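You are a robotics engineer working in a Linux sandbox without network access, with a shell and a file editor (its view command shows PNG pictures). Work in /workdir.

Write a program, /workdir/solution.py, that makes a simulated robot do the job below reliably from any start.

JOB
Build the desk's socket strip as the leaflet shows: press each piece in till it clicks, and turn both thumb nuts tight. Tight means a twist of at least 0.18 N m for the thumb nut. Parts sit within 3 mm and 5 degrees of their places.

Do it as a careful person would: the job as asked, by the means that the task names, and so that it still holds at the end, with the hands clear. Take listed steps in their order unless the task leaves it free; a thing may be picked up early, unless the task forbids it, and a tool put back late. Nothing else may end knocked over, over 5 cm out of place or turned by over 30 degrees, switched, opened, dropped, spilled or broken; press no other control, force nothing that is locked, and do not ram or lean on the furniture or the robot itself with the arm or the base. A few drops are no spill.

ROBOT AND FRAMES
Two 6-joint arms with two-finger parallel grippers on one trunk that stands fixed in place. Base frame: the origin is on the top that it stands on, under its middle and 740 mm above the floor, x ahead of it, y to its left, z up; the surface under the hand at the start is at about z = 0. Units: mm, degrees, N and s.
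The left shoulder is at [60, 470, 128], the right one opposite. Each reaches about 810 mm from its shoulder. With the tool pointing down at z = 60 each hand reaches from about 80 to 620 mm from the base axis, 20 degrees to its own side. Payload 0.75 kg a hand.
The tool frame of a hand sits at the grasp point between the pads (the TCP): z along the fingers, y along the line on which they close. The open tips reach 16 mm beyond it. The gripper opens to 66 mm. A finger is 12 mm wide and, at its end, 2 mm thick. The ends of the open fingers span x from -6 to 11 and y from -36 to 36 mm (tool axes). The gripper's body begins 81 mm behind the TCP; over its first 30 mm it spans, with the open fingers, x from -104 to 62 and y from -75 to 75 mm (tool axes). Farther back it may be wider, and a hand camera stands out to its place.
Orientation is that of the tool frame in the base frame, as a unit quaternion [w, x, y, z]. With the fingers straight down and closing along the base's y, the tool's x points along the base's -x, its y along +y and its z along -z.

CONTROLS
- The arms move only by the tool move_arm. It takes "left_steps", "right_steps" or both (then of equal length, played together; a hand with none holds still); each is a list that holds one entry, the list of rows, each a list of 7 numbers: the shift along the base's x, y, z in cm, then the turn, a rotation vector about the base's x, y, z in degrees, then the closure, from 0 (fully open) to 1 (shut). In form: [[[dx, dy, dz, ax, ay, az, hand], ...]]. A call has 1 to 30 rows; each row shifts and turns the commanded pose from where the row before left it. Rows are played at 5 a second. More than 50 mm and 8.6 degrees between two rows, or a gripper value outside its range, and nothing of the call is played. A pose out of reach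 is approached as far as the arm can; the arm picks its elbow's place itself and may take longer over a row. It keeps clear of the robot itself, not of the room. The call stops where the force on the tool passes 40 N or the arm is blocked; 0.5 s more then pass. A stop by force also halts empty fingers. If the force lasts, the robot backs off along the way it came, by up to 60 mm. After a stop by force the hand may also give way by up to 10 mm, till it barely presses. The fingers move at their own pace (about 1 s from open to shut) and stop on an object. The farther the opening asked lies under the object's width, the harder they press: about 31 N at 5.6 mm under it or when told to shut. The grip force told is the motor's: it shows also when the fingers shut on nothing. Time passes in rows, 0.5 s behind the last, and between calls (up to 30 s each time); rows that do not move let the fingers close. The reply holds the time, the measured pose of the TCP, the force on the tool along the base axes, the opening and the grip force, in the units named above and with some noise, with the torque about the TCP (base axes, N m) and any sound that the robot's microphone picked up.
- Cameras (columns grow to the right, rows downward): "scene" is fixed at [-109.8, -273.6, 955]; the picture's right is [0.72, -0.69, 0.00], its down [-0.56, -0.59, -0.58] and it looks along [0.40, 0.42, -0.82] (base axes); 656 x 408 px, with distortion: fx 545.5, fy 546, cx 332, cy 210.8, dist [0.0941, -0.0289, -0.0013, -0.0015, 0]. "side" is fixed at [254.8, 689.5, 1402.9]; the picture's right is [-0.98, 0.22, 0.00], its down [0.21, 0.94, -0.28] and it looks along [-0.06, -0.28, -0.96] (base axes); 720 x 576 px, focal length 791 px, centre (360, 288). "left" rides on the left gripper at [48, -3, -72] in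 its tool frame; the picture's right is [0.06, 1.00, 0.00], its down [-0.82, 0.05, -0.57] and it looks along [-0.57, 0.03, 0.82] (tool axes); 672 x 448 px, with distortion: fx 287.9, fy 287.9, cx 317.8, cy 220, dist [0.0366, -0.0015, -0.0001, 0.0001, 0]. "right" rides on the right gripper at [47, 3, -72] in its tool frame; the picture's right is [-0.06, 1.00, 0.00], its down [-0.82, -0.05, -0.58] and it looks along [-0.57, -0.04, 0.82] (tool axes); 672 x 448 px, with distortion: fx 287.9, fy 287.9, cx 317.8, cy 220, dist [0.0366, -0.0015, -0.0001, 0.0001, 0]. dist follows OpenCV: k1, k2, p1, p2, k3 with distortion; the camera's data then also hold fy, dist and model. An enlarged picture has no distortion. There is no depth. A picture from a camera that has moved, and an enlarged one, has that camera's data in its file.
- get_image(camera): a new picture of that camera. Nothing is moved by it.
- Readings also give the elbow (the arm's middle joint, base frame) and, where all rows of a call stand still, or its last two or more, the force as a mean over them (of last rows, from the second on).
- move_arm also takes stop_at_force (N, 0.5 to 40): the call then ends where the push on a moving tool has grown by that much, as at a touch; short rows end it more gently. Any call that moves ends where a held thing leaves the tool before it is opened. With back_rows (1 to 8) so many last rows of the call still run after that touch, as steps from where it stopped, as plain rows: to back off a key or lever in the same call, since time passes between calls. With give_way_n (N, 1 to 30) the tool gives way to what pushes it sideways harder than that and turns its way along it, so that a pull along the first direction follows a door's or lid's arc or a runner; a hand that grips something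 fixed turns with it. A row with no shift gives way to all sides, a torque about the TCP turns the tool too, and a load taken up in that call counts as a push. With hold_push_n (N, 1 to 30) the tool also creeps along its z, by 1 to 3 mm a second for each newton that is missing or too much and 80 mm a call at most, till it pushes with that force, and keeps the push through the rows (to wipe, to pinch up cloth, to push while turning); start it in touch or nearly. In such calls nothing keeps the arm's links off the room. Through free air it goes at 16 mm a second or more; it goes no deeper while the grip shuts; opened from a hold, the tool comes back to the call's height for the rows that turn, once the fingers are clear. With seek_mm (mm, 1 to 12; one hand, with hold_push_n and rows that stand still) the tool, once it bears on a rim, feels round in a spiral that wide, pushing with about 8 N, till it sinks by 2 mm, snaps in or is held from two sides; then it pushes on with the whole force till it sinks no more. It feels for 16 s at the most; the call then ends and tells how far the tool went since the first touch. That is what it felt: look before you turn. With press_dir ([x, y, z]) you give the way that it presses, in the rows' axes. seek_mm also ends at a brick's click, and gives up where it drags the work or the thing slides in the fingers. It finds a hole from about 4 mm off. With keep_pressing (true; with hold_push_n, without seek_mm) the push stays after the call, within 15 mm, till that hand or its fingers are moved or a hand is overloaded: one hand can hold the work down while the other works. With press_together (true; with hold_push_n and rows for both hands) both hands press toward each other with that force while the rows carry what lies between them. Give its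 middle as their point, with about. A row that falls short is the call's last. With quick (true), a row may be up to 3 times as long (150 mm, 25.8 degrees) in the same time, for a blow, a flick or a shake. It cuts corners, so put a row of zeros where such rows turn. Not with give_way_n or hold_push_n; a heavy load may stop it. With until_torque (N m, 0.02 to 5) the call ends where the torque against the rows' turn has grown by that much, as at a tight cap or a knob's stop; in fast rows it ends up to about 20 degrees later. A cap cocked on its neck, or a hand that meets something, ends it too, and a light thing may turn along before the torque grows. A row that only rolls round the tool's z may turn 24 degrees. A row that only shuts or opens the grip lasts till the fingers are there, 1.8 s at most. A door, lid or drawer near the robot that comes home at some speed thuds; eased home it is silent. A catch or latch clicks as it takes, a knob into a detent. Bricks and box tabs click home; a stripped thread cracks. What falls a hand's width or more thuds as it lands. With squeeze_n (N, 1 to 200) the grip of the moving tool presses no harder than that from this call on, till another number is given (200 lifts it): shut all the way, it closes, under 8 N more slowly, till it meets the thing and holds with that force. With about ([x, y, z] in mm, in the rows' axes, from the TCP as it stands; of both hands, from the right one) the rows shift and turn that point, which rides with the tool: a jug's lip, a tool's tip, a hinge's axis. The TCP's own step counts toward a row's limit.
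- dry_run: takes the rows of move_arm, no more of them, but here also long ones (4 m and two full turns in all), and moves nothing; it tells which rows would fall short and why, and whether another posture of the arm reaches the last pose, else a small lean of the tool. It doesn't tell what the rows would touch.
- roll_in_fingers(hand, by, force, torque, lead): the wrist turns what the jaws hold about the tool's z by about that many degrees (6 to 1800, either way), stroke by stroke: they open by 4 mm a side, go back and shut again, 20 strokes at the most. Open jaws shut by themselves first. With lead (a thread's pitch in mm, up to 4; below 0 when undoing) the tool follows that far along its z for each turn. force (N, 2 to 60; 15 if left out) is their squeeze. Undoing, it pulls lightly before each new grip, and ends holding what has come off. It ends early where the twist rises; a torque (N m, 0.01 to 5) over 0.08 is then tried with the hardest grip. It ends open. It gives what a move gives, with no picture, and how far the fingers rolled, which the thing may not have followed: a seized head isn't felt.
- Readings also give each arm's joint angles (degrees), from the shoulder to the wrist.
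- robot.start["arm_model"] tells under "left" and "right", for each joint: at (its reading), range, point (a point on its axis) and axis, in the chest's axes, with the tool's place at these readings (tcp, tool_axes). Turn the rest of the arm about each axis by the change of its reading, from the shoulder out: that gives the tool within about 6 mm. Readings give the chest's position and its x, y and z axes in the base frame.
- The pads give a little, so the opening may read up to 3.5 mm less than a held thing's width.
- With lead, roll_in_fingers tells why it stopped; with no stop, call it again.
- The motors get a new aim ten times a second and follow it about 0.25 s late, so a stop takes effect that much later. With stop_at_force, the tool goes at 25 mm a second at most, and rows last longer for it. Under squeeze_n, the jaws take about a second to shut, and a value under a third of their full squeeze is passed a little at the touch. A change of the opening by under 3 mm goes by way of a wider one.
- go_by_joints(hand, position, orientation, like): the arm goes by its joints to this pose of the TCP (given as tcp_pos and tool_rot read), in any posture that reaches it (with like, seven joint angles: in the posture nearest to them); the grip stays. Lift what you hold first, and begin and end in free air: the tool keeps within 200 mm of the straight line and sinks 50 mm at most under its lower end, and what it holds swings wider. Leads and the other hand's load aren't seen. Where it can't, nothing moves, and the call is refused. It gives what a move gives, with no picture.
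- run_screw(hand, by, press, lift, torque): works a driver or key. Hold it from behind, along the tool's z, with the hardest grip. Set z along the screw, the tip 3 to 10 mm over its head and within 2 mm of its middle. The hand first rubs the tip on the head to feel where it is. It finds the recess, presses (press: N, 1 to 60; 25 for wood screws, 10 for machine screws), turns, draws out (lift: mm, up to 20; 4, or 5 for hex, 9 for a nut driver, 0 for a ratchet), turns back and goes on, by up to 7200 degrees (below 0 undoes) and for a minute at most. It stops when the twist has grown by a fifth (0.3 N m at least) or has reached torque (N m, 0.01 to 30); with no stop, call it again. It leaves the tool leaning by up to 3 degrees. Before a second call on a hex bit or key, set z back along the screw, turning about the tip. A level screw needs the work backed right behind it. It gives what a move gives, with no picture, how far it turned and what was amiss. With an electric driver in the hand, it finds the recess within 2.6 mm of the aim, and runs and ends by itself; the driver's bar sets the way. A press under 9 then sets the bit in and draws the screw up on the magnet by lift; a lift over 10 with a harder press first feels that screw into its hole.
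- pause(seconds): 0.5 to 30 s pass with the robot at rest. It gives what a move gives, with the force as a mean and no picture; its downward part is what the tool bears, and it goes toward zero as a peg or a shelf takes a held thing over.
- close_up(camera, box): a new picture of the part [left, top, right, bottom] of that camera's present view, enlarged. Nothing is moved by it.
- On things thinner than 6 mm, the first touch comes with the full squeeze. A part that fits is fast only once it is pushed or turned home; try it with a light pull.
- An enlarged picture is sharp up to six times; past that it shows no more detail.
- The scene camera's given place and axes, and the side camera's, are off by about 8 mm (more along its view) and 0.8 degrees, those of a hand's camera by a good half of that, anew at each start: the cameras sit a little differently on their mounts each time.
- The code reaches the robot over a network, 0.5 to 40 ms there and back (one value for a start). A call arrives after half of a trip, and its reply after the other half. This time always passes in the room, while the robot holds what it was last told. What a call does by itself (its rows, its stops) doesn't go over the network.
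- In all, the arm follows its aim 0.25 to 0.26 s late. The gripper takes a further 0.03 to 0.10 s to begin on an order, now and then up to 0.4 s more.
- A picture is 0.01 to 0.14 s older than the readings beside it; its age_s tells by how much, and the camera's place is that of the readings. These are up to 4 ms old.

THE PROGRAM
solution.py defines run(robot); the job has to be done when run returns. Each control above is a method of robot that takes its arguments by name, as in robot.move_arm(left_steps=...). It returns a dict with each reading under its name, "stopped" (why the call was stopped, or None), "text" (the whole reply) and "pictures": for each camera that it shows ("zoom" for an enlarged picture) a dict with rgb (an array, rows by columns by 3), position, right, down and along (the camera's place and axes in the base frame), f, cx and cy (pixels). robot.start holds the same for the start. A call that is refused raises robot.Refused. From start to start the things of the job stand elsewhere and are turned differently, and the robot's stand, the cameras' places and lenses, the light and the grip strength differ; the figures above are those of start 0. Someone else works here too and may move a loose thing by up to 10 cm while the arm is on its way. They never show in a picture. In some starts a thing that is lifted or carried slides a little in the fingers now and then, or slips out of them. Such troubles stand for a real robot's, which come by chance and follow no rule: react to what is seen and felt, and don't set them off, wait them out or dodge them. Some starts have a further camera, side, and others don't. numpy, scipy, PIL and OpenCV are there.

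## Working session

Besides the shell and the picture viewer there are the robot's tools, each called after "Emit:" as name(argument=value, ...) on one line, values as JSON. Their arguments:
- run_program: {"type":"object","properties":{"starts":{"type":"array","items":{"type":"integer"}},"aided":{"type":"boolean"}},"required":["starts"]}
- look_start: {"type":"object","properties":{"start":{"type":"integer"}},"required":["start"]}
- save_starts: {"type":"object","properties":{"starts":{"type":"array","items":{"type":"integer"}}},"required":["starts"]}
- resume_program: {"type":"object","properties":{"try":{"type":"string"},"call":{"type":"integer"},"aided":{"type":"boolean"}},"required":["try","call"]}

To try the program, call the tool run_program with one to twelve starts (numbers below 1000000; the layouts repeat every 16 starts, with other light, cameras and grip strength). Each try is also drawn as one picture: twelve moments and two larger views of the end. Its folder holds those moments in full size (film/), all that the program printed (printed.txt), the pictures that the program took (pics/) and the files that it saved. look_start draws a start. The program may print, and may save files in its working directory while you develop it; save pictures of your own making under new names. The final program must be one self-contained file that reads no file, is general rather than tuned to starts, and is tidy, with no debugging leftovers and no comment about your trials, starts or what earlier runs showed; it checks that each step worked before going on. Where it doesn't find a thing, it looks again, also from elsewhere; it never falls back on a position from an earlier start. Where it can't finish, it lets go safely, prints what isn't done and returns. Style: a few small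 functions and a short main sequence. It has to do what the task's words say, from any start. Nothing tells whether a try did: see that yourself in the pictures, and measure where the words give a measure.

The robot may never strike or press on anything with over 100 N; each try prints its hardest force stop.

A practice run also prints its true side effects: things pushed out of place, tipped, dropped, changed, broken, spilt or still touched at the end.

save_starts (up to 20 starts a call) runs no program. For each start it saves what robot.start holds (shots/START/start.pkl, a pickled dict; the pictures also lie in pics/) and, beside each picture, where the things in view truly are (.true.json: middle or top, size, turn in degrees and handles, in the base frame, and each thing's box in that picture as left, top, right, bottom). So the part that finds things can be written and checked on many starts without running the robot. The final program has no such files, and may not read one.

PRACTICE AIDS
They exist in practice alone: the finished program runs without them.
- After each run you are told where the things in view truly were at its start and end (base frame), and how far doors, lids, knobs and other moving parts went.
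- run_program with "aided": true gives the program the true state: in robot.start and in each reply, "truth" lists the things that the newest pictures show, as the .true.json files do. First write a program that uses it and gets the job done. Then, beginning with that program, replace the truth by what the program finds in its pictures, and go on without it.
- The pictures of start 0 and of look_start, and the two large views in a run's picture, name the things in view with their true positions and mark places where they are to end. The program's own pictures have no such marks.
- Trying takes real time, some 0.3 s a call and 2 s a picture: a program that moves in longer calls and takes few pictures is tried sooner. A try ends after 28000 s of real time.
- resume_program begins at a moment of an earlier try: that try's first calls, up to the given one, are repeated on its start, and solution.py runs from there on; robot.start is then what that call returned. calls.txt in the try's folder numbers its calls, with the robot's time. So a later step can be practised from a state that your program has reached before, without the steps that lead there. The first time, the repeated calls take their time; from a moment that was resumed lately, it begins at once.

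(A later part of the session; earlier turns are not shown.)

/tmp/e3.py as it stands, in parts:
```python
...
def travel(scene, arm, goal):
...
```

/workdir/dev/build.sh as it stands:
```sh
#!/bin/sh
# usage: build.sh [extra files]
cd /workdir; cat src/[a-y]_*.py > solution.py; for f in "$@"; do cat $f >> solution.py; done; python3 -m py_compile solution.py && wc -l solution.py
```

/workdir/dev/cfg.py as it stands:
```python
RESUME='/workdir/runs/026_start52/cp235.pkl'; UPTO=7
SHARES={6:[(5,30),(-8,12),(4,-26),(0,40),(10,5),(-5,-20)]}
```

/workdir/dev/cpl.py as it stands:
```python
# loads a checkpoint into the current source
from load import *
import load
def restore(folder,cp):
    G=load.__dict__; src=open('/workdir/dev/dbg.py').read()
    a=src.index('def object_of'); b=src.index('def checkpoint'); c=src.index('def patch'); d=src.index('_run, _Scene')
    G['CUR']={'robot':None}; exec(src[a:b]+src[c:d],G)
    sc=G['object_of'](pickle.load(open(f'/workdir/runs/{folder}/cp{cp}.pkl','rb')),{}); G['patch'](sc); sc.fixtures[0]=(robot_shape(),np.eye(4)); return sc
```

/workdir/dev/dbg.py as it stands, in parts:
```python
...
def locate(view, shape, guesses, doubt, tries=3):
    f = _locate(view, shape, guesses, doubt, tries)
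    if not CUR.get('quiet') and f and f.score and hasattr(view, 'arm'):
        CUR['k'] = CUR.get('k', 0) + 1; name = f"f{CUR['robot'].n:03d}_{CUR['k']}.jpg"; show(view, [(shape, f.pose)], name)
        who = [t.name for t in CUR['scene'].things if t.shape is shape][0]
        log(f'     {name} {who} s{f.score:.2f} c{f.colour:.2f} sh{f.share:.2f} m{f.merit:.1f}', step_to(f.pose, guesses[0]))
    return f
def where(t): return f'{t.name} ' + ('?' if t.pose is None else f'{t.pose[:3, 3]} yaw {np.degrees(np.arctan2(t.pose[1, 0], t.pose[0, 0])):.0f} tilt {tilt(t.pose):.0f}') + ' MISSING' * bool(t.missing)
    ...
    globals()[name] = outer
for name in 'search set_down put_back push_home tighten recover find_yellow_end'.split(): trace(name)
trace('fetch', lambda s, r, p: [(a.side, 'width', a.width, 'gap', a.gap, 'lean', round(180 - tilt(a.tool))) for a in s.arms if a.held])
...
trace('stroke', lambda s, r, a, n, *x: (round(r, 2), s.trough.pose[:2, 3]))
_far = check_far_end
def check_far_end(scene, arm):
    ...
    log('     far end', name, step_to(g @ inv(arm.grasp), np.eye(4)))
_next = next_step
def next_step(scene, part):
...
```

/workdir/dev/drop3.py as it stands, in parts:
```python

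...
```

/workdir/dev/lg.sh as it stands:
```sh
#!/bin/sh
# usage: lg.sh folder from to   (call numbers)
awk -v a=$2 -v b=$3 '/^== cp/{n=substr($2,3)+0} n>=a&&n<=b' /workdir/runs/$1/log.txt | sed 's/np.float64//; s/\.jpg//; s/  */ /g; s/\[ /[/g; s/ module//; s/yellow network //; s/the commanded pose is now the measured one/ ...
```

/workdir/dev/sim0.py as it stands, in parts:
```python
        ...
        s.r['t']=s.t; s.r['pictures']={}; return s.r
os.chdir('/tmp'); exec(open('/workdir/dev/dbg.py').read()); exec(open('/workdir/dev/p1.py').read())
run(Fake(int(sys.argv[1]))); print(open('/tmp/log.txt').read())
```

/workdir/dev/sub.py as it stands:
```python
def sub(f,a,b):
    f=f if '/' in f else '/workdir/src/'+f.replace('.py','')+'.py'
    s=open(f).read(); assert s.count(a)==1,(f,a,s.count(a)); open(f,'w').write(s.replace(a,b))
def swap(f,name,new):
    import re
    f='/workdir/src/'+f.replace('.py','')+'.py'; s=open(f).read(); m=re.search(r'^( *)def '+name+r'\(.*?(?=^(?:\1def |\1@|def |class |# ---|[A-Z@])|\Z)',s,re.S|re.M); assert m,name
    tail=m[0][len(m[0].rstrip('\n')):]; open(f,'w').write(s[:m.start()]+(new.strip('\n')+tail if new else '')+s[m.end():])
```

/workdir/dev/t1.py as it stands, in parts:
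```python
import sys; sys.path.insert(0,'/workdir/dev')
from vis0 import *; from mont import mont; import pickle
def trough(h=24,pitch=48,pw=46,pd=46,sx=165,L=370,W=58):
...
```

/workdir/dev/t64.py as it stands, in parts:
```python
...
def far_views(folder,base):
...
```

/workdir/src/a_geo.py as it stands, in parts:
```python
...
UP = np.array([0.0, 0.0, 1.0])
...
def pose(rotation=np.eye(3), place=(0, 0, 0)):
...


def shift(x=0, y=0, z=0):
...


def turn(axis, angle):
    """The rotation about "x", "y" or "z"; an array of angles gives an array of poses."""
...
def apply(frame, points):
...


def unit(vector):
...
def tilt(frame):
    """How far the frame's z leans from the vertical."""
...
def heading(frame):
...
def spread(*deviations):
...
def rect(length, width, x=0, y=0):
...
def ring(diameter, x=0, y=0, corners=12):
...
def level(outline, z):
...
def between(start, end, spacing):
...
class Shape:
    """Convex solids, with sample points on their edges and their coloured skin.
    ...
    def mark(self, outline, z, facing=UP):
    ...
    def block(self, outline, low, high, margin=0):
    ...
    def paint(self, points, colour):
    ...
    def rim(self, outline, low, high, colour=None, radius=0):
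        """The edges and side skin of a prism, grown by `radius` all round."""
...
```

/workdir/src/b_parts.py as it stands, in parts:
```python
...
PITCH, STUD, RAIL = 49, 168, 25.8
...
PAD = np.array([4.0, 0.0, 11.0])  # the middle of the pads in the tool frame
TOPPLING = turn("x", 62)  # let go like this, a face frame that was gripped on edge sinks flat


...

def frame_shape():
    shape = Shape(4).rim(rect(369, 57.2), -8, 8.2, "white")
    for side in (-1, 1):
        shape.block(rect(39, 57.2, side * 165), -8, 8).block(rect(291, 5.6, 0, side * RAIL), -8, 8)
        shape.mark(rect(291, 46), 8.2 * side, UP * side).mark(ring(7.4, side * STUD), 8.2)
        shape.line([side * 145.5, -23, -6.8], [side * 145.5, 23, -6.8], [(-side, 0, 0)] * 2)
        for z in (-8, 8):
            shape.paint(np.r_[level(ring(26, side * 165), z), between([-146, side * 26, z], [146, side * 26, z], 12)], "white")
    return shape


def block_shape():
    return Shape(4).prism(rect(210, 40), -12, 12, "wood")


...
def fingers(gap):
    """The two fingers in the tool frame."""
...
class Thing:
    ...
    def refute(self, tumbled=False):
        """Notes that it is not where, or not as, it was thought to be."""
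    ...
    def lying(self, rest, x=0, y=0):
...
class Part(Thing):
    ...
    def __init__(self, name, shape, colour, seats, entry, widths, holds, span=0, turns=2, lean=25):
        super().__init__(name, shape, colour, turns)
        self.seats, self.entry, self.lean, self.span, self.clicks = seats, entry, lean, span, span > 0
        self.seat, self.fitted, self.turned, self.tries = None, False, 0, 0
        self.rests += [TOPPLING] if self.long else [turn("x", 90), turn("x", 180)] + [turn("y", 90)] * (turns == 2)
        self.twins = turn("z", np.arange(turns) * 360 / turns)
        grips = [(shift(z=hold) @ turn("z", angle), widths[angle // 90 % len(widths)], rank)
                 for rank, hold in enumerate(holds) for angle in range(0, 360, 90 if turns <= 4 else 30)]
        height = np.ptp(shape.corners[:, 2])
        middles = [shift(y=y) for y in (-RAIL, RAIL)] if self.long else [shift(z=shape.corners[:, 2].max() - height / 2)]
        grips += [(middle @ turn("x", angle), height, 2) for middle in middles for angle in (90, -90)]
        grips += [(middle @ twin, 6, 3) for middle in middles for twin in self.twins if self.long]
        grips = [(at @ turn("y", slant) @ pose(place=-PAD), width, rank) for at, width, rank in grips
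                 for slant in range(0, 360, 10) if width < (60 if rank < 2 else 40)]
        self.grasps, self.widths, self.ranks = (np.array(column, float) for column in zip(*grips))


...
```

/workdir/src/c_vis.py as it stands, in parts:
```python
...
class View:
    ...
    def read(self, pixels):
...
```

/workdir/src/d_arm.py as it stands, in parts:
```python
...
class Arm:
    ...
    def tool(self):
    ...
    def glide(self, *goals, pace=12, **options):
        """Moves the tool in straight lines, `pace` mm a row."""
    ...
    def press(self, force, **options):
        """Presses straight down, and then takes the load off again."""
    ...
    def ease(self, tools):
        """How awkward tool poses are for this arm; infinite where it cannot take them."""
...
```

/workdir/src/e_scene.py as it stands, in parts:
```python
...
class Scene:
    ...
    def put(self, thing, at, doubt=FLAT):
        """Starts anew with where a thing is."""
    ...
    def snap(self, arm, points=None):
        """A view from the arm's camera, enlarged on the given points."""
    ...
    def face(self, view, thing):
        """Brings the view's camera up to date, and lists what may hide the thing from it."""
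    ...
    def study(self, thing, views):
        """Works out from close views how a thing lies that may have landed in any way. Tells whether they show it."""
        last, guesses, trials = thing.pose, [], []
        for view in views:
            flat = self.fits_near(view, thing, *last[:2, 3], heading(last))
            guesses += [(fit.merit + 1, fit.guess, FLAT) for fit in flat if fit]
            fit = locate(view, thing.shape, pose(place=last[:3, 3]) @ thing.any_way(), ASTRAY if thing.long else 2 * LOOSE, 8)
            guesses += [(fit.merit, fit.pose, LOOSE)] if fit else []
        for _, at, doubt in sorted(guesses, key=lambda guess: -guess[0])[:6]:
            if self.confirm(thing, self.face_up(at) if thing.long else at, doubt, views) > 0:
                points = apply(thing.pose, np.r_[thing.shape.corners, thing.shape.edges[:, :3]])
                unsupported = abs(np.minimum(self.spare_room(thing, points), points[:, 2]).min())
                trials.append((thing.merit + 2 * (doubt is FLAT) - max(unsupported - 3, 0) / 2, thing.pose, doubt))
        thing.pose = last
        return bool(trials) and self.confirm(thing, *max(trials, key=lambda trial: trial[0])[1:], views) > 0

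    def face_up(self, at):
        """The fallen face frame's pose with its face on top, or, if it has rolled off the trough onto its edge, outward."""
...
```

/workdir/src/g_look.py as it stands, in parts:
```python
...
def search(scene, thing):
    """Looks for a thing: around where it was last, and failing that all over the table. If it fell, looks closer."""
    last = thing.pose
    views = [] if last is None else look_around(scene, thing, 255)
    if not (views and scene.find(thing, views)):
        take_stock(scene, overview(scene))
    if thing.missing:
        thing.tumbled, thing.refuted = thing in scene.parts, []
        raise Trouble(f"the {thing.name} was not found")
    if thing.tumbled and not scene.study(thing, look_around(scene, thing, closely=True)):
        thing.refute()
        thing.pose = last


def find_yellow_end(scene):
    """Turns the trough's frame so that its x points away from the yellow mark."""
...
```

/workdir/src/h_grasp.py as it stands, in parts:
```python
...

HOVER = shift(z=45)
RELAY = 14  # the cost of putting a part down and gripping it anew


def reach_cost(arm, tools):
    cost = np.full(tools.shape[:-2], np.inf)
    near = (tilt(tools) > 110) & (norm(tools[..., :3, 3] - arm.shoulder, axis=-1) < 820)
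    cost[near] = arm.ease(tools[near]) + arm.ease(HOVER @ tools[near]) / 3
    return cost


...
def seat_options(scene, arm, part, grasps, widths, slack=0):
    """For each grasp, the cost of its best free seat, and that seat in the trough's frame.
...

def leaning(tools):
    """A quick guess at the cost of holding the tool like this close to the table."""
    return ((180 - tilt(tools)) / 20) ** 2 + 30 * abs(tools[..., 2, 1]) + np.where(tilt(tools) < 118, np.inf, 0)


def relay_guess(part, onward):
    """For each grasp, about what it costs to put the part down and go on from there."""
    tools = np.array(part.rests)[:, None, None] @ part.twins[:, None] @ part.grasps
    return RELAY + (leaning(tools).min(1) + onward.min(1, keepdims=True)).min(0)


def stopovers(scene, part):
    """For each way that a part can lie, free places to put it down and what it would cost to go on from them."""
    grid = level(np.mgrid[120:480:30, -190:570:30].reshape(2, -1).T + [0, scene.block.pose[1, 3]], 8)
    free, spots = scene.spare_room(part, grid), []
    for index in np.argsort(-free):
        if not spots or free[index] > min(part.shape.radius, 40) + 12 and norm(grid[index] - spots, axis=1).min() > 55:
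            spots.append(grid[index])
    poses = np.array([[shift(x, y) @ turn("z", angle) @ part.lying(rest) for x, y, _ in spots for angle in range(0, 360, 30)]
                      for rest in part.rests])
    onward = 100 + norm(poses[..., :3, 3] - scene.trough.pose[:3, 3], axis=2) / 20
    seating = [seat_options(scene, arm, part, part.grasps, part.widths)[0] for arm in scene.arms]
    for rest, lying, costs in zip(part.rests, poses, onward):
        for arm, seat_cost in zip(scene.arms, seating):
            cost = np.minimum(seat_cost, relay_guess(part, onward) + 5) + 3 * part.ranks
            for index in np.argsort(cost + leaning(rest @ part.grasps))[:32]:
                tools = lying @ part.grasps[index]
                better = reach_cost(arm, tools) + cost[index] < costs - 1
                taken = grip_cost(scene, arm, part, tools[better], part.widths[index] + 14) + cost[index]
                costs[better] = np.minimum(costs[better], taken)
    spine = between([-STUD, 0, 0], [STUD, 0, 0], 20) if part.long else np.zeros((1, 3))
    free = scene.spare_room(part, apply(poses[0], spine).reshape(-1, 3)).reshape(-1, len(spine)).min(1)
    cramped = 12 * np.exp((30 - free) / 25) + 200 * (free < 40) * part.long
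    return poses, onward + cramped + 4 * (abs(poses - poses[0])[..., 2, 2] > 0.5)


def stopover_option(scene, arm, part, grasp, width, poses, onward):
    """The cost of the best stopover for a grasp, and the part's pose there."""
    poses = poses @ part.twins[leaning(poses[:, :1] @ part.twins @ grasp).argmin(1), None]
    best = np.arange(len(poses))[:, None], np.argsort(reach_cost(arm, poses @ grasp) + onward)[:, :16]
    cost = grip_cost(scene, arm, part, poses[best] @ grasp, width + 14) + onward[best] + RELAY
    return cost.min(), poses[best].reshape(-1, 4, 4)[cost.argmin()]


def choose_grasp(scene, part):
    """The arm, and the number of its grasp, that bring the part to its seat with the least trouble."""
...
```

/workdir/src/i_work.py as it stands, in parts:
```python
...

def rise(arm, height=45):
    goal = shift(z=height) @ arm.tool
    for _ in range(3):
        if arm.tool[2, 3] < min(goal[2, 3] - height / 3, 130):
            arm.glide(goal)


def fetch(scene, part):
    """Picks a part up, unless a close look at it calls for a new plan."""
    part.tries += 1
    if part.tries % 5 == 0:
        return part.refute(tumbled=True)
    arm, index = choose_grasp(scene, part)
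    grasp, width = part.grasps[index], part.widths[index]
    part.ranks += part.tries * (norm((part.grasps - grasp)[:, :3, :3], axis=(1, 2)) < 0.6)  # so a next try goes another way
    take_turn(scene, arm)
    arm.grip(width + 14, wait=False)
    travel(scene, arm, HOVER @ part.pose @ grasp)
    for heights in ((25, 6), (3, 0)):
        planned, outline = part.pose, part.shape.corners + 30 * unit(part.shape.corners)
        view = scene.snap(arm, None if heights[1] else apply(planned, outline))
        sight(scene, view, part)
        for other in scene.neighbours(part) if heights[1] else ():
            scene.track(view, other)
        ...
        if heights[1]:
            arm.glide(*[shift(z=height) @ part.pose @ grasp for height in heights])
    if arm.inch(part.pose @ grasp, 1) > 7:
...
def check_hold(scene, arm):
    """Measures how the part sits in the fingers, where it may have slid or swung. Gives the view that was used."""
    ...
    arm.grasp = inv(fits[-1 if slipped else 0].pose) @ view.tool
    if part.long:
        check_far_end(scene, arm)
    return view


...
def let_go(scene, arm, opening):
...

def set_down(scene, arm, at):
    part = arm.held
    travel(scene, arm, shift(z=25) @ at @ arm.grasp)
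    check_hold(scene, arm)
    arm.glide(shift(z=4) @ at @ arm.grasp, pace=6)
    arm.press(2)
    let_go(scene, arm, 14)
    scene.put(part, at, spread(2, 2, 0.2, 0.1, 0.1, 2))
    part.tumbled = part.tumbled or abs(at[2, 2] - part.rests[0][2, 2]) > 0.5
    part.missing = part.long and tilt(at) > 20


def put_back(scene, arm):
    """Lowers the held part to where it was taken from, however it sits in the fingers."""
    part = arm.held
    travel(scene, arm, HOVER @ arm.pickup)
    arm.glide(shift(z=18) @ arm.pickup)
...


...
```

View /workdir/v/a.png

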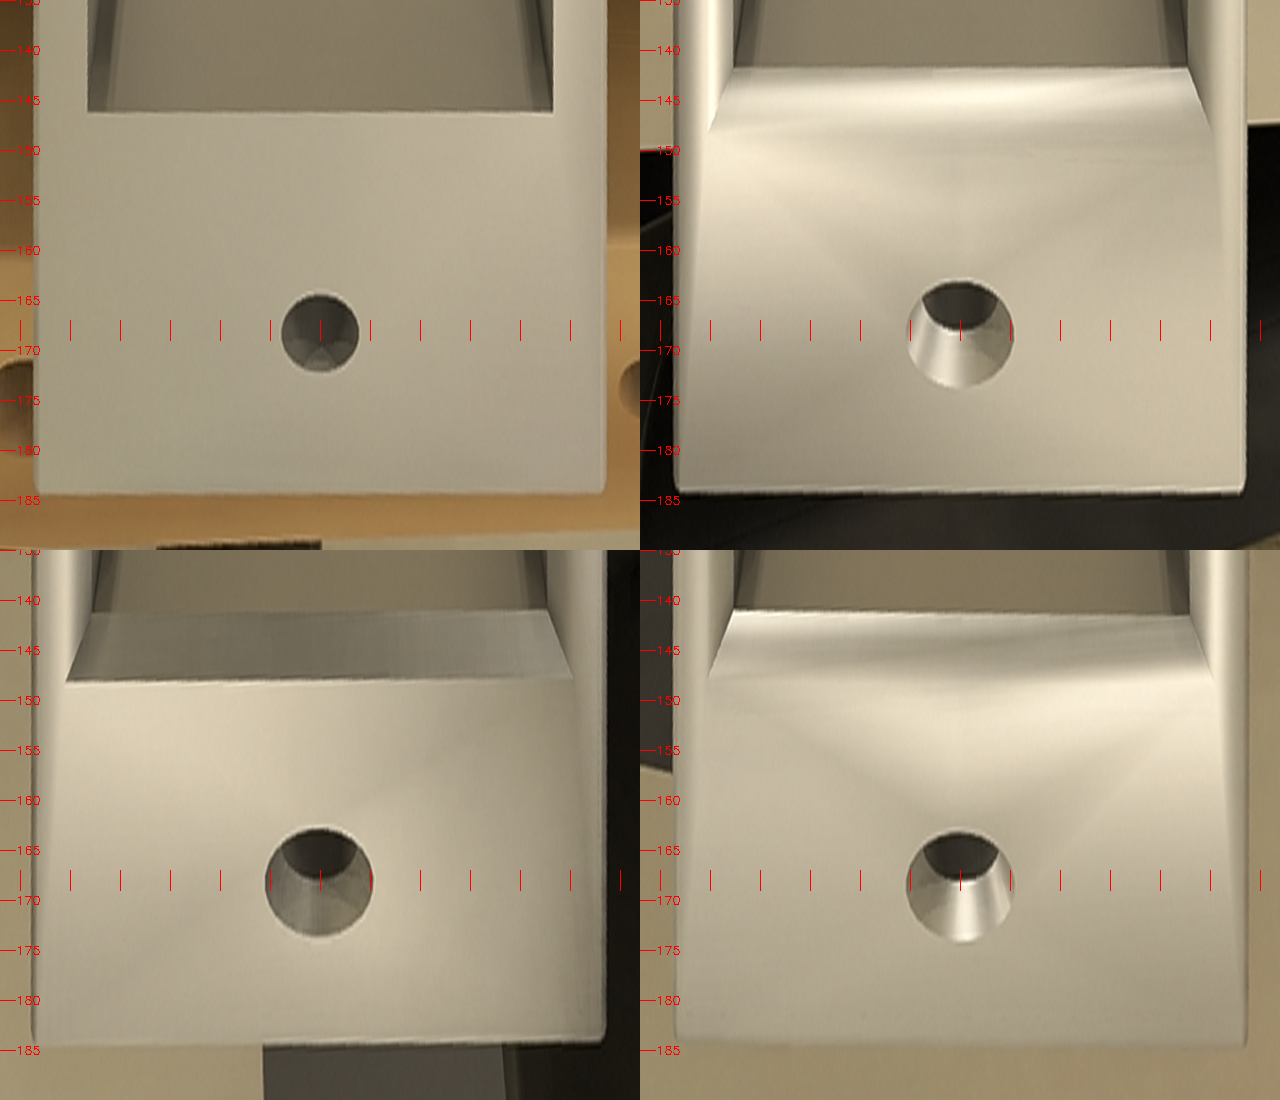

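```bash
cd /workdir/dev; cat > /tmp/e4.py <<'EOF'
import sys; sys.path.insert(0,'/workdir/dev')
from sub import *
swap('b_parts','frame_shape','''
def frame_shape():
    shape = Shape(4).rim(rect(369, 57.2), -8, 8.2, "white").mark(rect(291, 46), 8.2).mark(rect(291, 46), -6, -UP)
    for side in (-1, 1):
        shape.block(rect(39, 57.2, side * 165), -8, 8).block(rect(291, 5.6, 0, side * RAIL), -8, 8)
        shape.mark(ring(7.4, side * STUD), 8.2).mark(ring(10.4, side * STUD), -8.2, -UP)
        for z in (-8, 8):
            shape.paint(np.r_[level(ring(26, side * 165), z), between([-146, side * 26, z], [146, side * 26, z], 12)], "white")
    return shape


def hole_shape(diameter):
    return Shape().block(ring(diameter), -2, -1).mark(ring(diameter, corners=36), 0)
''')
sub('i_work','''    if part.long:
        check_far_end(scene, arm)
''','''    if part.long and abs(arm.grasp[2, 2]) > 0.7:
        check_far_hole(scene, arm)
''')
swap('i_work','check_far_end','''
def check_far_hole(scene, arm):
    """Measures by its far hole how the face frame sits lengthwise in the fingers. A countersink shows its back."""
    seen_side = turn("x", 180 * (arm.grasp[2, 2] > 0))
    hole = arm.tool @ inv(arm.grasp) @ seen_side @ shift(-STUD * np.sign(arm.grasp[0, 0]), 0, 8.2)
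    view, axes = scene.snap(arm, apply(hole, level(rect(60, 40), 0))), np.kron(np.eye(2), hole[:3, :3])
    scene.face(view, arm.held)
    fits = [locate(view, hole_shape(size), [hole], axes @ spread(6, 2, 0.1, 0.1, 0.1, 0.1) @ axes.T) for size in (7.8, 10.8)]
    fit = max(filter(None, fits), key=lambda fit: fit.score, default=None)
    if fit and fit.score > 0.7 and fit.share > 0.9:
        face_down = fit is fits[1] and arm.held.tumbled
        arm.grasp = turn("x", 180 * face_down) @ shift((inv(fit.pose) @ hole)[0, 3]) @ seen_side @ arm.grasp
''')
s=open('/workdir/dev/dbg.py').read(); a=s.index('_far = check_far_end'); b=s.index('_next = next_step')
s=s[:a]+s[b:]
s=s.replace("who = [t.name for t in CUR['scene'].things if t.shape is shape][0]","who = ([t.name for t in CUR['scene'].things if t.shape is shape] + [f'hole{shape.radius:.0f}'])[0]")
open('/workdir/dev/dbg.py','w').write(s)
EOF
python3 /tmp/e4.py; cat > t65.py <<'EOF'
from t64 import *
_loc=load.locate; O=[]
def loc(v,sh,g,d,t=3):
    f=_loc(v,sh,g,d,t); O.append('none' if not f else 's%.2f sh%.2f %s'%(f.score,f.share,(inv(g[0])@f.pose)[:2,3].round(1))); return f
load.locate=loc
for folder,base in (('031_start52',235),('030_start63',246)):
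    for n,sc,arm in far_views(folder,base):
        O.clear()
        try: check_hold(sc,arm)
        except Trouble as e: print(e)
        print(n,arm.width,'DOWN' if arm.grasp[2,2]>0 else 'up',O)
EOF
python3 t65.py
```

```text
237 58.0 up ['s0.89 sh0.58 [1.  0.2]', 's1.00 sh1.00 [-0.2  0.1]', 's0.33 sh1.00 [-0.4  1.9]']
270 6.0 up ['s0.64 sh0.39 [0.2 0.6]', 's0.68 sh0.35 [0.2 0.6]', 's0.37 sh1.00 [-2.  -1.7]', 's0.56 sh0.97 [-10.1  -1.1]']
273 6.0 up ['s0.57 sh0.35 [-1.2  1. ]', 's0.59 sh0.38 [-5.3  0.8]', 'none', 'none']
289 58.0 DOWN ['s0.80 sh0.61 [-0.3 -1.4]', 's0.80 sh0.61 [-0.5 -1.4]', 's0.52 sh1.00 [-4.9  0.2]', 's0.90 sh1.00 [-0.6 -0.1]']
320 58.0 up ['s0.88 sh0.60 [0.4 0.3]', 's1.00 sh1.00 [-0.3  0.1]', 's0.34 sh1.00 [-0.2 -1.8]']
350 58.0 DOWN ['s0.84 sh0.61 [ 0.3 -1.4]', 's0.59 sh1.00 [-3.1 -0.9]', 's1.00 sh1.00 [-1.1 -0.4]']
380 58.0 up ['s0.89 sh0.62 [0.8 0.6]', 's1.00 sh1.00 [ 0.1 -0. ]', 's0.33 sh1.00 [0.  1.8]']
411 58.0 up ['s0.91 sh0.61 [-0.8 -1.2]', 's1.00 sh1.00 [ 0.1 -0.1]', 's0.33 sh1.00 [-0.1 -1.9]']
442 58.0 DOWN ['s0.77 sh0.62 [ 0.7 -0.2]', 's0.76 sh0.62 [ 3.2 -0.2]', 's0.57 sh1.00 [-1.   0.5]', 's0.88 sh1.00 [3.4 0.2]']
445 58.0 DOWN ['s0.78 sh0.61 [ 2.7 -0.1]', 's0.79 sh0.61 [ 4.2 -0.1]', 's0.55 sh1.00 [-5.  -0.2]', 's0.91 sh1.00 [-0.5 -0.3]']
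448 58.0 DOWN ['s0.79 sh0.61 [ 3.2 -0.5]', 's0.80 sh0.62 [ 4.2 -0.5]', 's0.56 sh1.00 [-5.  -0.3]', 's0.90 sh1.00 [-0.6 -0.3]']
462 58.0 DOWN ['s0.78 sh0.62 [ 0.8 -0.4]', 's0.78 sh0.62 [ 2.2 -0.4]', 's0.58 sh1.00 [-2.2 -0.3]', 's0.90 sh1.00 [ 2.2 -0.5]']
483 58.0 up ['s0.83 sh0.56 [ 1.3 -0.5]', 's0.90 sh0.64 [ 1. -2.]', 's0.96 sh0.89 [ 1.2 -0.3]']
485 58.0 up ['s0.83 sh0.57 [ 1.2 -0.5]', 's0.80 sh0.83 [-0.2 -0.6]', 's0.96 sh0.89 [ 1.1 -0.4]']
248 58.0 up ['s0.82 sh0.62 [-0.1 -0.5]', 's1.00 sh1.00 [-1.   0.1]', 's0.33 sh1.00 [-1.1 -1.7]']
275 6.0 up ['s0.82 sh0.37 [-0.8 -0.1]', 's1.00 sh0.44 [-0.2  0.1]', 's0.87 sh0.36 [-0.   1.8]']
278 6.0 up ['s0.76 sh0.36 [-1.2  0.1]', 's0.77 sh0.36 [-4.2  0.1]', 's1.00 sh0.39 [ 1.7 -0.2]', 's0.93 sh0.31 [1.8 1.5]']
294 58.0 up ['s0.84 sh0.62 [-0.7 -0.5]', 's1.00 sh1.00 [-0.2 -0. ]', 's0.31 sh1.00 [-0.1 -1.9]']
298 58.0 up ['s0.86 sh0.62 [0.3 0.1]', 's1.00 sh1.00 [-0.4 -0.1]', 's0.32 sh1.00 [-0.3 -1.9]']
301 58.0 up ['s0.86 sh0.62 [0.6 0.3]', 's1.00 sh1.00 [ 0.1 -0.2]', 's0.33 sh1.00 [ 0.3 -2. ]']
308 58.0 up ['s0.85 sh0.62 [0.3 0.3]', 's1.00 sh1.00 [ 0.  -0.2]', 's0.33 sh1.00 [ 0.2 -2. ]']
327 58.0 up ['s0.86 sh0.53 [-1.1  0.4]', 's0.93 sh0.86 [-0.2 -0.1]', 's0.47 sh0.89 [ 0.6 -1.8]']
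329 58.0 up ['s0.86 sh0.53 [-1.1  0.4]', 's0.93 sh0.86 [-0.2 -0.2]', 's0.46 sh0.89 [ 0.5 -1.9]']
```

```bash
cd /workdir/dev; cat > /tmp/e5.py <<'EOF'
import sys; sys.path.insert(0,'/workdir/dev')
from sub import *
sub('b_parts','''TOPPLING = turn("x", 62)  # let go like this, a face frame that was gripped on edge sinks flat
''','')
sub('b_parts','''        self.rests += [TOPPLING] if self.long else [turn("x", 90), turn("x", 180)] + [turn("y", 90)] * (turns == 2)
        self.twins = turn("z", np.arange(turns) * 360 / turns)
''','''        self.rests += [turn("x", 90), turn("x", 180)] + [turn("y", 90)] * (turns == 2 and not self.long)
        self.twins = turn("z", np.arange(turns) * 360 / turns)
        self.releases = self.twins[None]  # for each rest, the poses relative to it in which the part may be let go
        if self.long:  # the hand cannot lie level on the table, so the frame is let go a little short of a quarter turn
            short = [self.lying(turn("x", 62), 0, -20), shift(z=22) @ self.lying(turn("x", 96)), self.lying(self.rests[2])]
            self.releases = np.array([np.r_[self.twins, inv(self.lying(rest)) @ at @ self.twins] for rest, at in zip(self.rests, short)])
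''')
sub('h_grasp','''HOVER = shift(z=45)
RELAY = 14  # the cost of putting a part down and gripping it anew

''','''RELAY = 14  # the cost of putting a part down and gripping it anew


def lifted(tools, height=45):
    """Tool poses drawn upward, or backward as far as one finger lies under the other."""
    across = tools[..., :3, 1]
    return pose(place=height * unit(UP - across * across[..., 2:] - tools[..., :3, 2] * abs(across[..., 2:]))) @ tools

''')
sub('h_grasp','(tilt(tools) > 110)','(tilt(tools) > 110 - 16 * abs(tools[..., 2, 1]))')
sub('h_grasp','arm.ease(HOVER @ tools[near])','arm.ease(lifted(tools[near]))')
swap('h_grasp','leaning','''
def leaning(tools):
    """A quick guess at the cost of holding the tool like this close to the table."""
    able = tilt(tools) > np.where(tools[..., 2, 3] > 70, 94, 118)
    return np.where(able, ((180 - tilt(tools)) / 20) ** 2 + 30 * abs(tools[..., 2, 1]), np.inf)
''')
sub('h_grasp','''    tools = np.array(part.rests)[:, None, None] @ part.twins[:, None] @ part.grasps
''','''    tools = np.array([part.lying(rest) for rest in part.rests])[:, None, None] @ part.releases[:, :, None] @ part.grasps
''')
sub('h_grasp','''    for rest, lying, costs in zip(part.rests, poses, onward):''','''    for lying, costs in zip(poses, onward):''')
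sub('h_grasp','leaning(rest @ part.grasps)','leaning(lying[0] @ part.grasps)')
sub('h_grasp','''    poses = poses @ part.twins[leaning(poses[:, :1] @ part.twins @ grasp).argmin(1), None]
    best = np.arange(len(poses))[:, None], np.argsort(reach_cost(arm, poses @ grasp) + onward)[:, :16]
''','''    poses, rests = poses[:, None] @ part.releases[:, :, None], np.arange(len(poses))
    poses = poses[rests, leaning(poses[:, :, 0] @ grasp).argmin(1)]
    best = rests[:, None], np.argsort(reach_cost(arm, poses @ grasp) + onward)[:, :16]
''')
sub('h_grasp','onward = 100 + norm(','onward = (200 if part.long else 100) + norm(')
sub('i_work','travel(scene, arm, HOVER @ part.pose @ grasp)','travel(scene, arm, lifted(part.pose @ grasp))')
sub('i_work','arm.glide(*[shift(z=height) @ part.pose @ grasp for height in heights])','arm.glide(*[lifted(part.pose @ grasp, height) for height in heights])')
sub('i_work','travel(scene, arm, HOVER @ arm.pickup)','travel(scene, arm, shift(z=45) @ arm.pickup)')
swap('i_work','rise','''
def rise(arm, height=45):
    if not arm.held and abs(arm.tool[2, 1]) > 0.3 and arm.tool[2, 3] < 100:
        arm.glide(lifted(arm.tool, 30), pace=4)
    goal = shift(z=height) @ arm.tool
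    for _ in range(3):
        if arm.tool[2, 3] < min(goal[2, 3] - height / 3, 130):
            arm.glide(goal)
''')
swap('i_work','set_down','''
def set_down(scene, arm, at):
    """Puts the held part on the table. The face frame is stood on edge by lowering it on the opening fingers."""
    part, hanging = arm.held, arm.held.long and 80 < tilt(at) < 110
    travel(scene, arm, shift(z=25) @ at @ arm.grasp)
    check_hold(scene, arm)
    arm.glide(shift(z=4) @ at @ arm.grasp, pace=6)
    if not hanging:
        arm.press(2)
    let_go(scene, arm, 60 if hanging else 14)
    scene.put(part, at, spread(2, 2, 0.2, 0.1, 0.1, 2))
    part.tumbled = part.tumbled or abs(at[2, 2] - part.rests[0][2, 2]) > 0.5
    part.missing = part.long and 20 < tilt(at) < 160
''')
swap('e_scene','face_up','')
sub('e_scene','self.face_up(at) if thing.long else at','at')
sub('g_look','''        thing.refute()
        thing.pose = last
''','''        thing.refute()
        thing.pose = last
    if thing.long and last is not None and thing.pose[:3, 2] @ (last[:3, 2] + UP / 2) < 0:
        thing.pose = thing.pose @ turn("x", 180)  # from afar, the two sides of the face frame look alike
''')
EOF
python3 /tmp/e5.py; tail -5 ../src/e_scene.py | cat -A | cut -c1-60; cat > t66.py <<'EOF'
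from cpl import *
for folder,cp in (('026_start52',235),('026_start63',246),('026_start51',249),('026_start53',281),('026_start54',243),('026_start58',269),('026_start59',300),('026_start62',296)):
  for side in (-1,1):
    sc=restore(folder,cp); p=sc.parts[6]; o=''; t0=time.process_time()
    for a in sc.arms: a.held=None
    p.pose=sc.trough.pose@shift(0,90*side,-6)@turn('x',180)
    for k in range(6):
        try: arm,i=choose_grasp(sc,p)
        except Trouble: o+='STUCK'; break
        sc.active=arm; g=p.grasps[i]; o+=f' {arm.side[0].upper()}w{p.widths[i]:.0f}:{180-tilt(p.pose@g):.0f}'
        (c,),(seat,)=seat_options(sc,arm,p,g[None],p.widths[i:i+1],3)
        if c>RELAY+8:
            c2,at=stopover_option(sc,arm,p,g,p.widths[i],*stopovers(sc,p))
            if c2<c:
                o+=f'>{180-tilt(at@g):.0f}({at[0,3]:.0f},{at[1,3]:.0f},h{heading(at):.0f},t{tilt(at):.0f},c{c2:.0f})'
                roll=np.degrees(np.arctan2(at[2,1],at[2,2])); p.pose=shift(*at[:2,3])@turn('z',heading(at))@p.lying(turn('x',0 if abs(roll)<70 else round(roll/90)*90)); continue
        o+=f'>{180-tilt(seat@g):.0f}c{c:.0f}'; break
    print(folder,side,f'{time.process_time()-t0:.0f}s',o,flush=True)
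EOF
python3 t66.py
```

```text
                unsupported = abs(np.minimum(self.spare_room
                trials.append((thing.merit + 2 * (doubt is F
        thing.pose = last$
        return bool(trials) and self.confirm(thing, *max(tri
$
026_start52 -1 3s  Lw6:10>84(450,477,h180,t96,c82) Lw16:0>28(340,327,h-90,t62,c20) Lw58:0>0c1
026_start52 1 3s  Lw6:0>84(450,477,h-180,t96,c82) Lw16:0>28(450,457,h180,t62,c20) Lw58:0>0c1
026_start63 -1 4s  Lw6:0>84(450,430,h0,t96,c81) Lw16:0>28(450,410,h0,t62,c19) Lw58:0>0c1
026_start63 1 3s  Lw6:0>84(450,430,h0,t96,c81) Lw16:0>28(450,410,h0,t62,c19) Lw58:0>0c1
026_start51 -1 2s  Lw6:0>84(450,478,h-180,t96,c82) Lw16:0>28(450,458,h180,t62,c20) Lw58:0>0c1
026_start51 1 2s  Lw6:0>84(450,478,h-180,t96,c82) Lw16:0>28(450,458,h180,t62,c20) Lw58:0>0c1
026_start53 -1 4s  Lw6:10>84(450,423,h0,t96,c82) Lw16:0>28(370,393,h-90,t62,c20) Lw58:0>0c1
026_start53 1 3s  Lw6:0>84(450,423,h0,t96,c82) Lw16:0>28(370,393,h-90,t62,c20) Lw58:0>0c1
026_start54 -1 4s  Lw6:0>84(450,423,h0,t96,c82) Lw16:0>28(450,403,h0,t62,c20) Lw58:0>0c1
026_start54 1 4s  Lw6:0>84(450,423,h0,t96,c82) Lw16:0>28(450,403,h0,t62,c20) Lw58:0>0c1
026_start58 -1 4s  Lw6:0>84(390,188,h90,t96,c81) Lw16:0>28(340,278,h-90,t62,c19) Lw58:0>0c1
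026_start58 1 4s  Lw6:0>84(390,188,h90,t96,c81) Lw16:0>28(340,278,h-90,t62,c19) Lw58:0>0c1
026_start59 -1 3s  Lw6:10>84(330,521,h-30,t96,c89) Lw16:0>28(370,521,h90,t62,c20) Lw58:0>0c1
026_start59 1 3s  Lw6:10>84(330,521,h-30,t96,c89) Lw16:0>28(370,521,h90,t62,c20) Lw58:0>0c1
026_start62 -1 3s  Lw6:0>84(390,480,h-150,t96,c82) Lw16:0>28(450,460,h180,t62,c20) Lw58:0>0c1
026_start62 1 3s  Lw6:0>84(390,480,h-150,t96,c82) Lw16:0>28(450,460,h180,t62,c20) Lw58:0>0c1
```

```bash
cd /workdir; python3 - <<'EOF'
import sys; sys.path.insert(0,'/workdir/dev')
from sub import *
sub('i_work','''    arm.glide(shift(z=4) @ at @ arm.grasp, pace=6)
''','''    arm.glide(shift(z=0 if hanging else 4) @ at @ arm.grasp, pace=6)
''')
s=open('src/e_scene.py').read().rstrip('\n')+'\n'; open('src/e_scene.py','w').write(s)
EOF
head -2 runs/031_start52/calls.txt; tail -1 runs/031_start52/calls.txt; printf "RESUME='/workdir/runs/031_start52/cp440.pkl'; UPTO=7\nSHARES={}\n" > dev/cfg.py; dev/build.sh dev/dbg.py dev/drop3.py dev/cfg.py
```

```text
1 0.2 s close_up
2 0.4 s close_up
489 833.1 s move_arm
1859 solution.py
```

Emit:
resume_program(try="031_start52", call=440)

```text
start 52: the program ran to its end; ended at 982 s after 117 calls; force stops 0; side effects: none; picture: runs/032_start52/film.png
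truly, at the start (base frame, mm): socket trough middle [230.0, 170.0, 26.0], turned -90.0 degrees; face frame middle [355.0, 170.0, 8.0], turned -90.0 degrees; black switch module middle [276.0, 452.0, 19.0], turned -57.0 degrees; grey fuse module middle [440.0, 427.0, 17.0], turned 73.0 degrees; white socket module middle [418.0, 507.0, 17.0], turned 155.0 degrees; red socket module middle [434.0, 179.0, 17.0], turned 45.0 degrees; green charging module middle [153.0, 345.0, 17.0], turned -112.0 degrees; blue network module middle [355.0, 428.0, 17.0], turned -121.0 degrees; thumb nut middle [294.0, 60.0, 8.0], turned 11.0 degrees; yellow network insert middle [233.0, -46.0, 15.0], turned -35.0 degrees; thumb nut middle [362.0, -146.0, 8.0], turned 41.0 degrees; yellow network insert middle [147.0, 155.0, 15.0], turned -121.0 degrees; white charger middle [437.0, 3.0, 12.0], turned -34.0 degrees; black charger middle [93.0, -50.0, 12.0], turned -12.0 degrees; orange fuse carrier middle [476.0, -164.0, 15.0], turned 43.0 degrees; blue label bottle middle [370.0, -378.0, 67.0], turned -90.0 degrees
truly, at the end (base frame, mm): socket trough middle [230.0, 170.0, 26.0], turned -90.0 degrees; face frame middle [230.0, 171.0, 32.0], turned 90.0 degrees; black switch module middle [230.0, 293.0, 27.0], turned -90.0 degrees; grey fuse module middle [230.0, 244.0, 25.0], turned -90.0 degrees; white socket module middle [230.0, 195.0, 25.0], turned 90.0 degrees; red socket module middle [230.0, 146.0, 25.0], turned 90.0 degrees; green charging module middle [230.0, 97.0, 25.0], turned 89.0 degrees; blue network module middle [230.0, 48.0, 25.0], turned 90.0 degrees; thumb nut middle [359.0, 57.0, 8.0], turned 8.0 degrees; yellow network insert middle [233.0, -46.0, 15.0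], turned -35.0 degrees; thumb nut middle [362.0, -146.0, 8.0], turned 41.0 degrees; yellow network insert middle [146.0, 155.0, 15.0], turned -119.0 degrees; white charger middle [437.0, 3.0, 12.0], turned -34.0 degrees; black charger middle [93.0, -50.0, 12.0], turned -12.0 degrees; orange fuse carrier middle [476.0, -164.0, 15.0], turned 43.0 degrees; red label bottle middle [280.0, -378.0, 67.0], turned -90.0 degrees
The socket strip is built.
```

```bash
cd /workdir/dev; ./lg.sh 032_start52 230 5000 130 | head -90
```

```text
== cp440 cpu=1 face frame
 f441_1 face frame s0.77 c0.99 sh0.62 m7.4 [-0.1 -1. 1.5 0.1 0.4 0.1]
 f441_2 face frame s0.77 c0.99 sh0.61 m7.2 [-0.1 -1. 1.5 0.1 0.9 0.1]
 f442_3 hole4 s0.58 c1.00 sh1.00 m1.9 [0.2 0.9 -0. 0. 0. -0. ]
 f442_4 hole6 s0.89 c1.00 sh1.00 m3.5 [0.2 -3.3 -0. -0. -0. 0. ]
 set_down #442 t=0 left
 f445_5 face frame s0.72 c0.93 sh0.61 m6.0 [-2.5 0.1 1.2 0.6 0. 0.1]
 f445_6 face frame s0.73 c0.93 sh0.60 m6.3 [-3.4 0.1 1.2 0.6 -0.1 0.1]
 f446_7 hole4 s0.71 c1.00 sh1.00 m2.5 [1.6 -0.6 0. 0. 0. 0. ]
 f446_8 hole6 s0.87 c1.00 sh1.00 m3.5 [-0.5 -0.2 -0. 0. -0. 0. ]
 #448 {'hold_push_n': 2} t: 808.8 | mean force: [-1.97, -0.35, 1.56] | finger_gap: 57.4
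== cp451 cpu=2 face frame
 fetch #451 t=814.0 face frame [450. 479.6 8. ] yaw 0 tilt 180
 f453_9 face frame s0.90 c0.94 sh0.44 m7.7 [-3.6 -1.5 2.6 0.3 0.1 -0.5]
 f455_10 face frame s0.87 c0.92 sh0.42 m7.2 [-1.1 0.1 0.6 0. -0.2 0. ]
 -> [('left', 'width', (6.0), 'gap', 5.1, 'lean', 1)]
== cp464 cpu=3 face frame
 f465_11 face frame s0.59 c0.88 sh0.37 m3.2 [-0.6 0.2 0.1 0.1 4. 0.1]
 f465_12 face frame s0.63 c0.87 sh0.36 m3.4 [-7.1 0.3 0.9 0.1 3. 0.1]
 set_down #466 t=825.3 left
 f469_13 face frame s0.73 c0.77 sh0.36 m3.9 [0.4 2.2 1.5 0.3 -0.5 4.5]
 f469_14 face frame s0.71 c0.75 sh0.36 m3.7 [2. 2.3 1.4 0.4 -0.5 4.4]
 f470_15 hole4 s0.47 c1.00 sh0.69 m0.9 [-0. -0.2 1.7 0. -0. 0. ]
 f470_16 hole6 s0.57 c1.00 sh0.53 m1.3 [-0.1 -0. 0.1 0. -0. 0. ]
== cp474 cpu=4 face frame
 search #474 t=841.4 face frame [450. 479.6 51.3] yaw 0 tilt 96 MISSING
 find face frame [449.2 485. 27.3] yaw -0 tilt 91
 study True face frame [451. 481.6 28.7] yaw -0 tilt 90 13.9
== cp488 cpu=13 face frame
 fetch #488 t=879.9 face frame [451. 481.6 28.7] yaw -0 tilt 90
 f490_17 face frame s0.87 c0.90 sh0.62 m5.9 [2.8 1.4 -1.1 0. -0.4 0.1]
 f492_18 face frame s0.71 c0.85 sh0.61 m3.9 [1.3 0.5 -0.5 -0. -0.3 0. ]
 -> [('left', 'width', (16.0), 'gap', 15.1, 'lean', 1)]
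== cp497 cpu=14 face frame
 f498_19 face frame s0.61 c0.89 sh0.57 m2.9 [-0.7 0.1 0.6 -0.2 0.2 -0.3]
 f498_20 face frame s0.62 c0.87 sh0.58 m2.9 [-3.4 0.1 0.8 -0.2 -0. -0.3]
 set_down #498 t=896.2 left
 f500_21 face frame s0.58 c0.86 sh0.60 m2.6 [0.1 -0.3 -0.1 0.3 -1. 0.7]
 f500_22 face frame s0.58 c0.90 sh0.60 m2.7 [-3.2 -0.2 0.2 0.3 -0.3 0.3]
 #502 {'hold_push_n': 2} t: 904.7 | mean force: [-0.4, 0.62, 1.43] | finger_gap: 15.1
== cp506 cpu=15 face frame
 search #506 t=912.2 face frame [450. 459.1 29. ] yaw 0 tilt 62 MISSING
 find face frame [449.5 478.1 8.1] yaw -1 tilt 0
 study True face frame [449.4 478.9 8.2] yaw -1 tilt 0 35.9
== cp518 cpu=23 face frame
 fetch #518 t=934.6 face frame [449.4 478.9 8.2] yaw -1 tilt 0
 f520_23 face frame s0.94 c0.85 sh0.61 m9.5 [-2.5 0.9 1.6 0.1 -0.1 0.1]
 f522_24 face frame s0.93 c0.87 sh0.62 m9.2 [-0.4 0.4 0.2 0.1 -0.1 0. ]
 -> [('left', 'width', (58.0), 'gap', 57.3, 'lean', 1)]
== cp526 cpu=23 face frame
 f527_25 face frame s0.73 c0.88 sh0.61 m6.3 [-0. -0.3 0. 0.2 -0.2 0.1]
 f527_26 face frame s0.73 c0.88 sh0.61 m6.3 [0. -0.3 0.1 0.2 -0.2 0.1]
 f528_27 hole4 s1.00 c1.00 sh1.00 m4.2 [-0.1 -0.1 -0. 0. 0. 0. ]
 f528_28 hole6 s0.34 c1.00 sh1.00 m0.4 [-0.2 -1.9 -0. 0. 0. 0. ]
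 line_up #528 t=950.9 left
 f531_29 face frame s0.86 c0.99 sh0.62 m8.7 [-0.2 -0.5 -0.6 0.2 0.1 0.1]
 f532_30 hole4 s1.00 c1.00 sh1.00 m4.2 [-0.1 0.5 -0. 0. -0. -0. ]
 f532_31 hole6 s0.35 c1.00 sh1.00 m0.5 [1.7 0.3 -0. 0. -0. -0. ]
 f532_32 trough s0.88 c0.87 sh0.63 m13.6 [-0.3 1.5 -0.6 0.3 -0.2 0.1]
 f534_33 face frame s0.86 c1.00 sh0.62 m8.9 [0.3 -0.6 -0.1 -0. -0.1 -0.1]
 f535_34 hole4 s1.00 c1.00 sh1.00 m4.2 [-0.1 0.2 -0. 0. -0. 0. ]
 f535_35 hole6 s0.35 c1.00 sh1.00 m0.5 [-1.9 -0. -0. 0. 0. 0. ]
 f535_36 trough s0.87 c0.89 sh0.64 m13.5 [0.3 0.2 -0.3 -0. -0.1 0. ]
 f543_37 face frame s0.87 c1.00 sh0.61 m8.9 [-0.3 -0.3 -0.1 0. 0.1 0.1]
 f544_38 hole4 s1.00 c1.00 sh1.00 m4.2 [-0.1 -0. -0. 0. -0. -0. ]
 f544_39 hole6 s0.35 c1.00 sh1.00 m0.5 [1.7 -0. -0. 0. 0. -0. ]
 f544_40 trough s0.86 c0.84 sh0.64 m12.9 [-0.3 -0.2 -0.1 -0.1 0. 0. ]
 -> (array([-0.2, -0.1, 32.9, -0.1, 0.1, 0. ]), 'lean', 0)
 press_in #544 t=966.5 left
 #548 {'hold_push_n': 5} t: 972.4 | mean force: [0.14, -0.5, 2.75] | finger_gap: 57.3
 f550_41 face frame s0.93 c0.99 sh0.49 m8.7 [0.2 0.2 -0.4 0.3 0.1 0.1]
 f551_42 hole4 s0.95 c1.00 sh0.86 m3.6 [-0.3 -0.1 -0. 0. -0. 0. ]
 f551_43 hole6 s0.50 c1.00 sh0.89 m1.2 [-1.9 -0.8 -0. 0. 0. 0. ]
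 f552_44 face frame s0.93 c0.98 sh0.50 m8.9 [0. 0.1 0. -0. 0. -0. ]
 f553_45 hole4 s0.96 c1.00 sh0.86 m3.6 [-0.3 -0.1 -0. 0. -0. 0. ]
 f553_46 hole6 s0.50 c1.00 sh0.89 m1.2 [-1.9 -0.8 -0. 0. 0. 0. ]
 f553_47 trough s0.85 c0.86 sh0.47 m10.6 [0.1 0.6 0.1 0.2 -0.2 0.3]
 -> (array([0.3, -0. , 0.1, -0.1, 0.1, 0.1]), 'clicks', 6)
== cp555 cpu=25 face frame
 height_in_seat #555 t=977.9 face frame [231.6 171.5 32.4] yaw -89 tilt 0
 f556_48 trough s0.82 c0.85 sh0.49 m10.5 [-0.1 0.6 0.4 0.3 -0.1 -0.1]
 f556_49 face frame s0.96 c1.00 sh0.59 m10.4 [-0.1 0. -0.5 -0.2 -0.3 0.1]
 -> ('sits', 'face frame', (-0.5), array([-0. , -0.1, -0.5, 0.3, -0.2, 0.1]))
== cp556 cpu=25 thumb nut
== cp556 cpu=25 thumb nut
== cp556 cpu=25 insert
== cp556 cpu=25 insert
== cp556 cpu=25 orange fuse carrier
== cp556 cpu=25 white charger
== cp556 cpu=25 black charger
```

```bash
cd /workdir/dev; (python3 t17.py 0 2 3 5 6 7 > /tmp/a.txt &  python3 t17.py 8 9 10 11 12 13 > /tmp/b.txt; wait); cat /tmp/a.txt /tmp/b.txt | sed 's/ blam.*facf/ facf/'; cd ..; cp -r src dev/src_v6; echo "RESUME=None; UPTO=None" > dev/cfg.py; dev/build.sh dev/dbg.py dev/cfg.py
```

```text
0 13s facf:L0>0c2 thun:R20>20(120,100,0)L0>0c2 thun:L10>10(120,160,0)L0>0c3 yeli:L0>0c1 yeli:L0>0c2 orac:L0>0c2 whic:R0>0(150,-50,90)L40>50c9 blac:L40>50c11
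2 9s facf:L0>0c2 thun:L0>0c2 thun:R0>0(210,-81,0)L0>0c3 yeli:L0>0c1 yeli:L20>20c3 orac:L0>0c2 whic:L0>0(390,579,90)L40>50c9 blac:R30>30(120,189,90)L40>50c11
3 9s facf:L0>0c2 thun:L0>0c2 thun:R0>0(120,27,0)L0>0c3 yeli:L0>0c1 yeli:R10>10c2 orac:L0>0c2 whic:R0>0(120,-153,90)L40>50c9 blac:R0>0(120,-153,90)L40>50c12
5 6s facf:L0>0c2 thun:R0>0c2 thun:R0>0(120,-28,0)L0>0c3 yeli:R20>20c4 yeli:R20>20c6 orac:L0>0c2 whic:L40>50c8 blac:R40>50c10
6 8s facf:L0>0c2 thun:R0>0c2 thun:R0>0(180,6,0)L0>0c3 yeli:R0>0c2 yeli:R0>0c2 orac:L20>20c3 whic:L0>0(150,126,90)L40>50c8 blac:L40>50c11
7 3s facf:L0>0c2 thun:L0>0c2 thun:L0>0c3 yeli:R20>20c5 yeli:L20>20c3 orac:L0>0c2 whic:L0>0(450,525,90)L40>50c9 blac:L40>50c11
8 8s facf:L0>0c2 thun:R0>0c2 thun:L0>0c3 yeli:L0>0c2 yeli:L10>10c2 orac:R0>0(150,-21,0)L0>0c1 whic:R0>0(150,-81,90)L40>50c9 blac:L40>50c10
9 13s facf:L0>0c2 thun:L0>0c2 thun:R10>10(150,-85,0)R0>0c2 yeli:R10>10c2 yeli:R20>20c3 orac:R0>0(150,-25,0)L0>0c1 whic:R0>0(150,-115,90)L40>50c8 blac:R0>0(150,-55,90)L40>50c10
10 21s facf:L0>0c2 thun:R0>0c2 thun:R0>0(120,-54,0)L0>0c3 yeli:R10>10(360,36,0)L0>0c1 yeli:R0>0(120,-54,0)L0>0c2 orac:R10>10c2 whic:R20>20(120,-114,90)R40>50c8 blac:R10>10(120,-114,90)R40>50c10
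11 1s facf:L0>0c2 thun:R0>0c3 thun:L0>0c3 yeli:R10>10c3 yeli:R10>10c3 orac:L20>20c3 whic:L30>60c13 blac:L30>60c14
12 17s facf:L0>0c2 thun:L0>0c2 thun:R0>0(150,-22,0)L0>0c4 yeli:R10>10(150,68,0)L0>0c1 yeli:R0>0(150,-52,0)L0>0c2 orac:L0>0c2 whic:R30>30(150,68,90)L40>50c9 blac:R10>10(150,-82,90)L40>50c11
13 10s facf:L0>0c2 thun:R0>0c2 thun:R0>0(120,-87,0)L0>0c5 yeli:L0>0c1 yeli:R20>20c3 orac:L0>0c2 whic:R10>10(390,-27,90)L40>50c8 blac:R40>50c12
1839 solution.py
```

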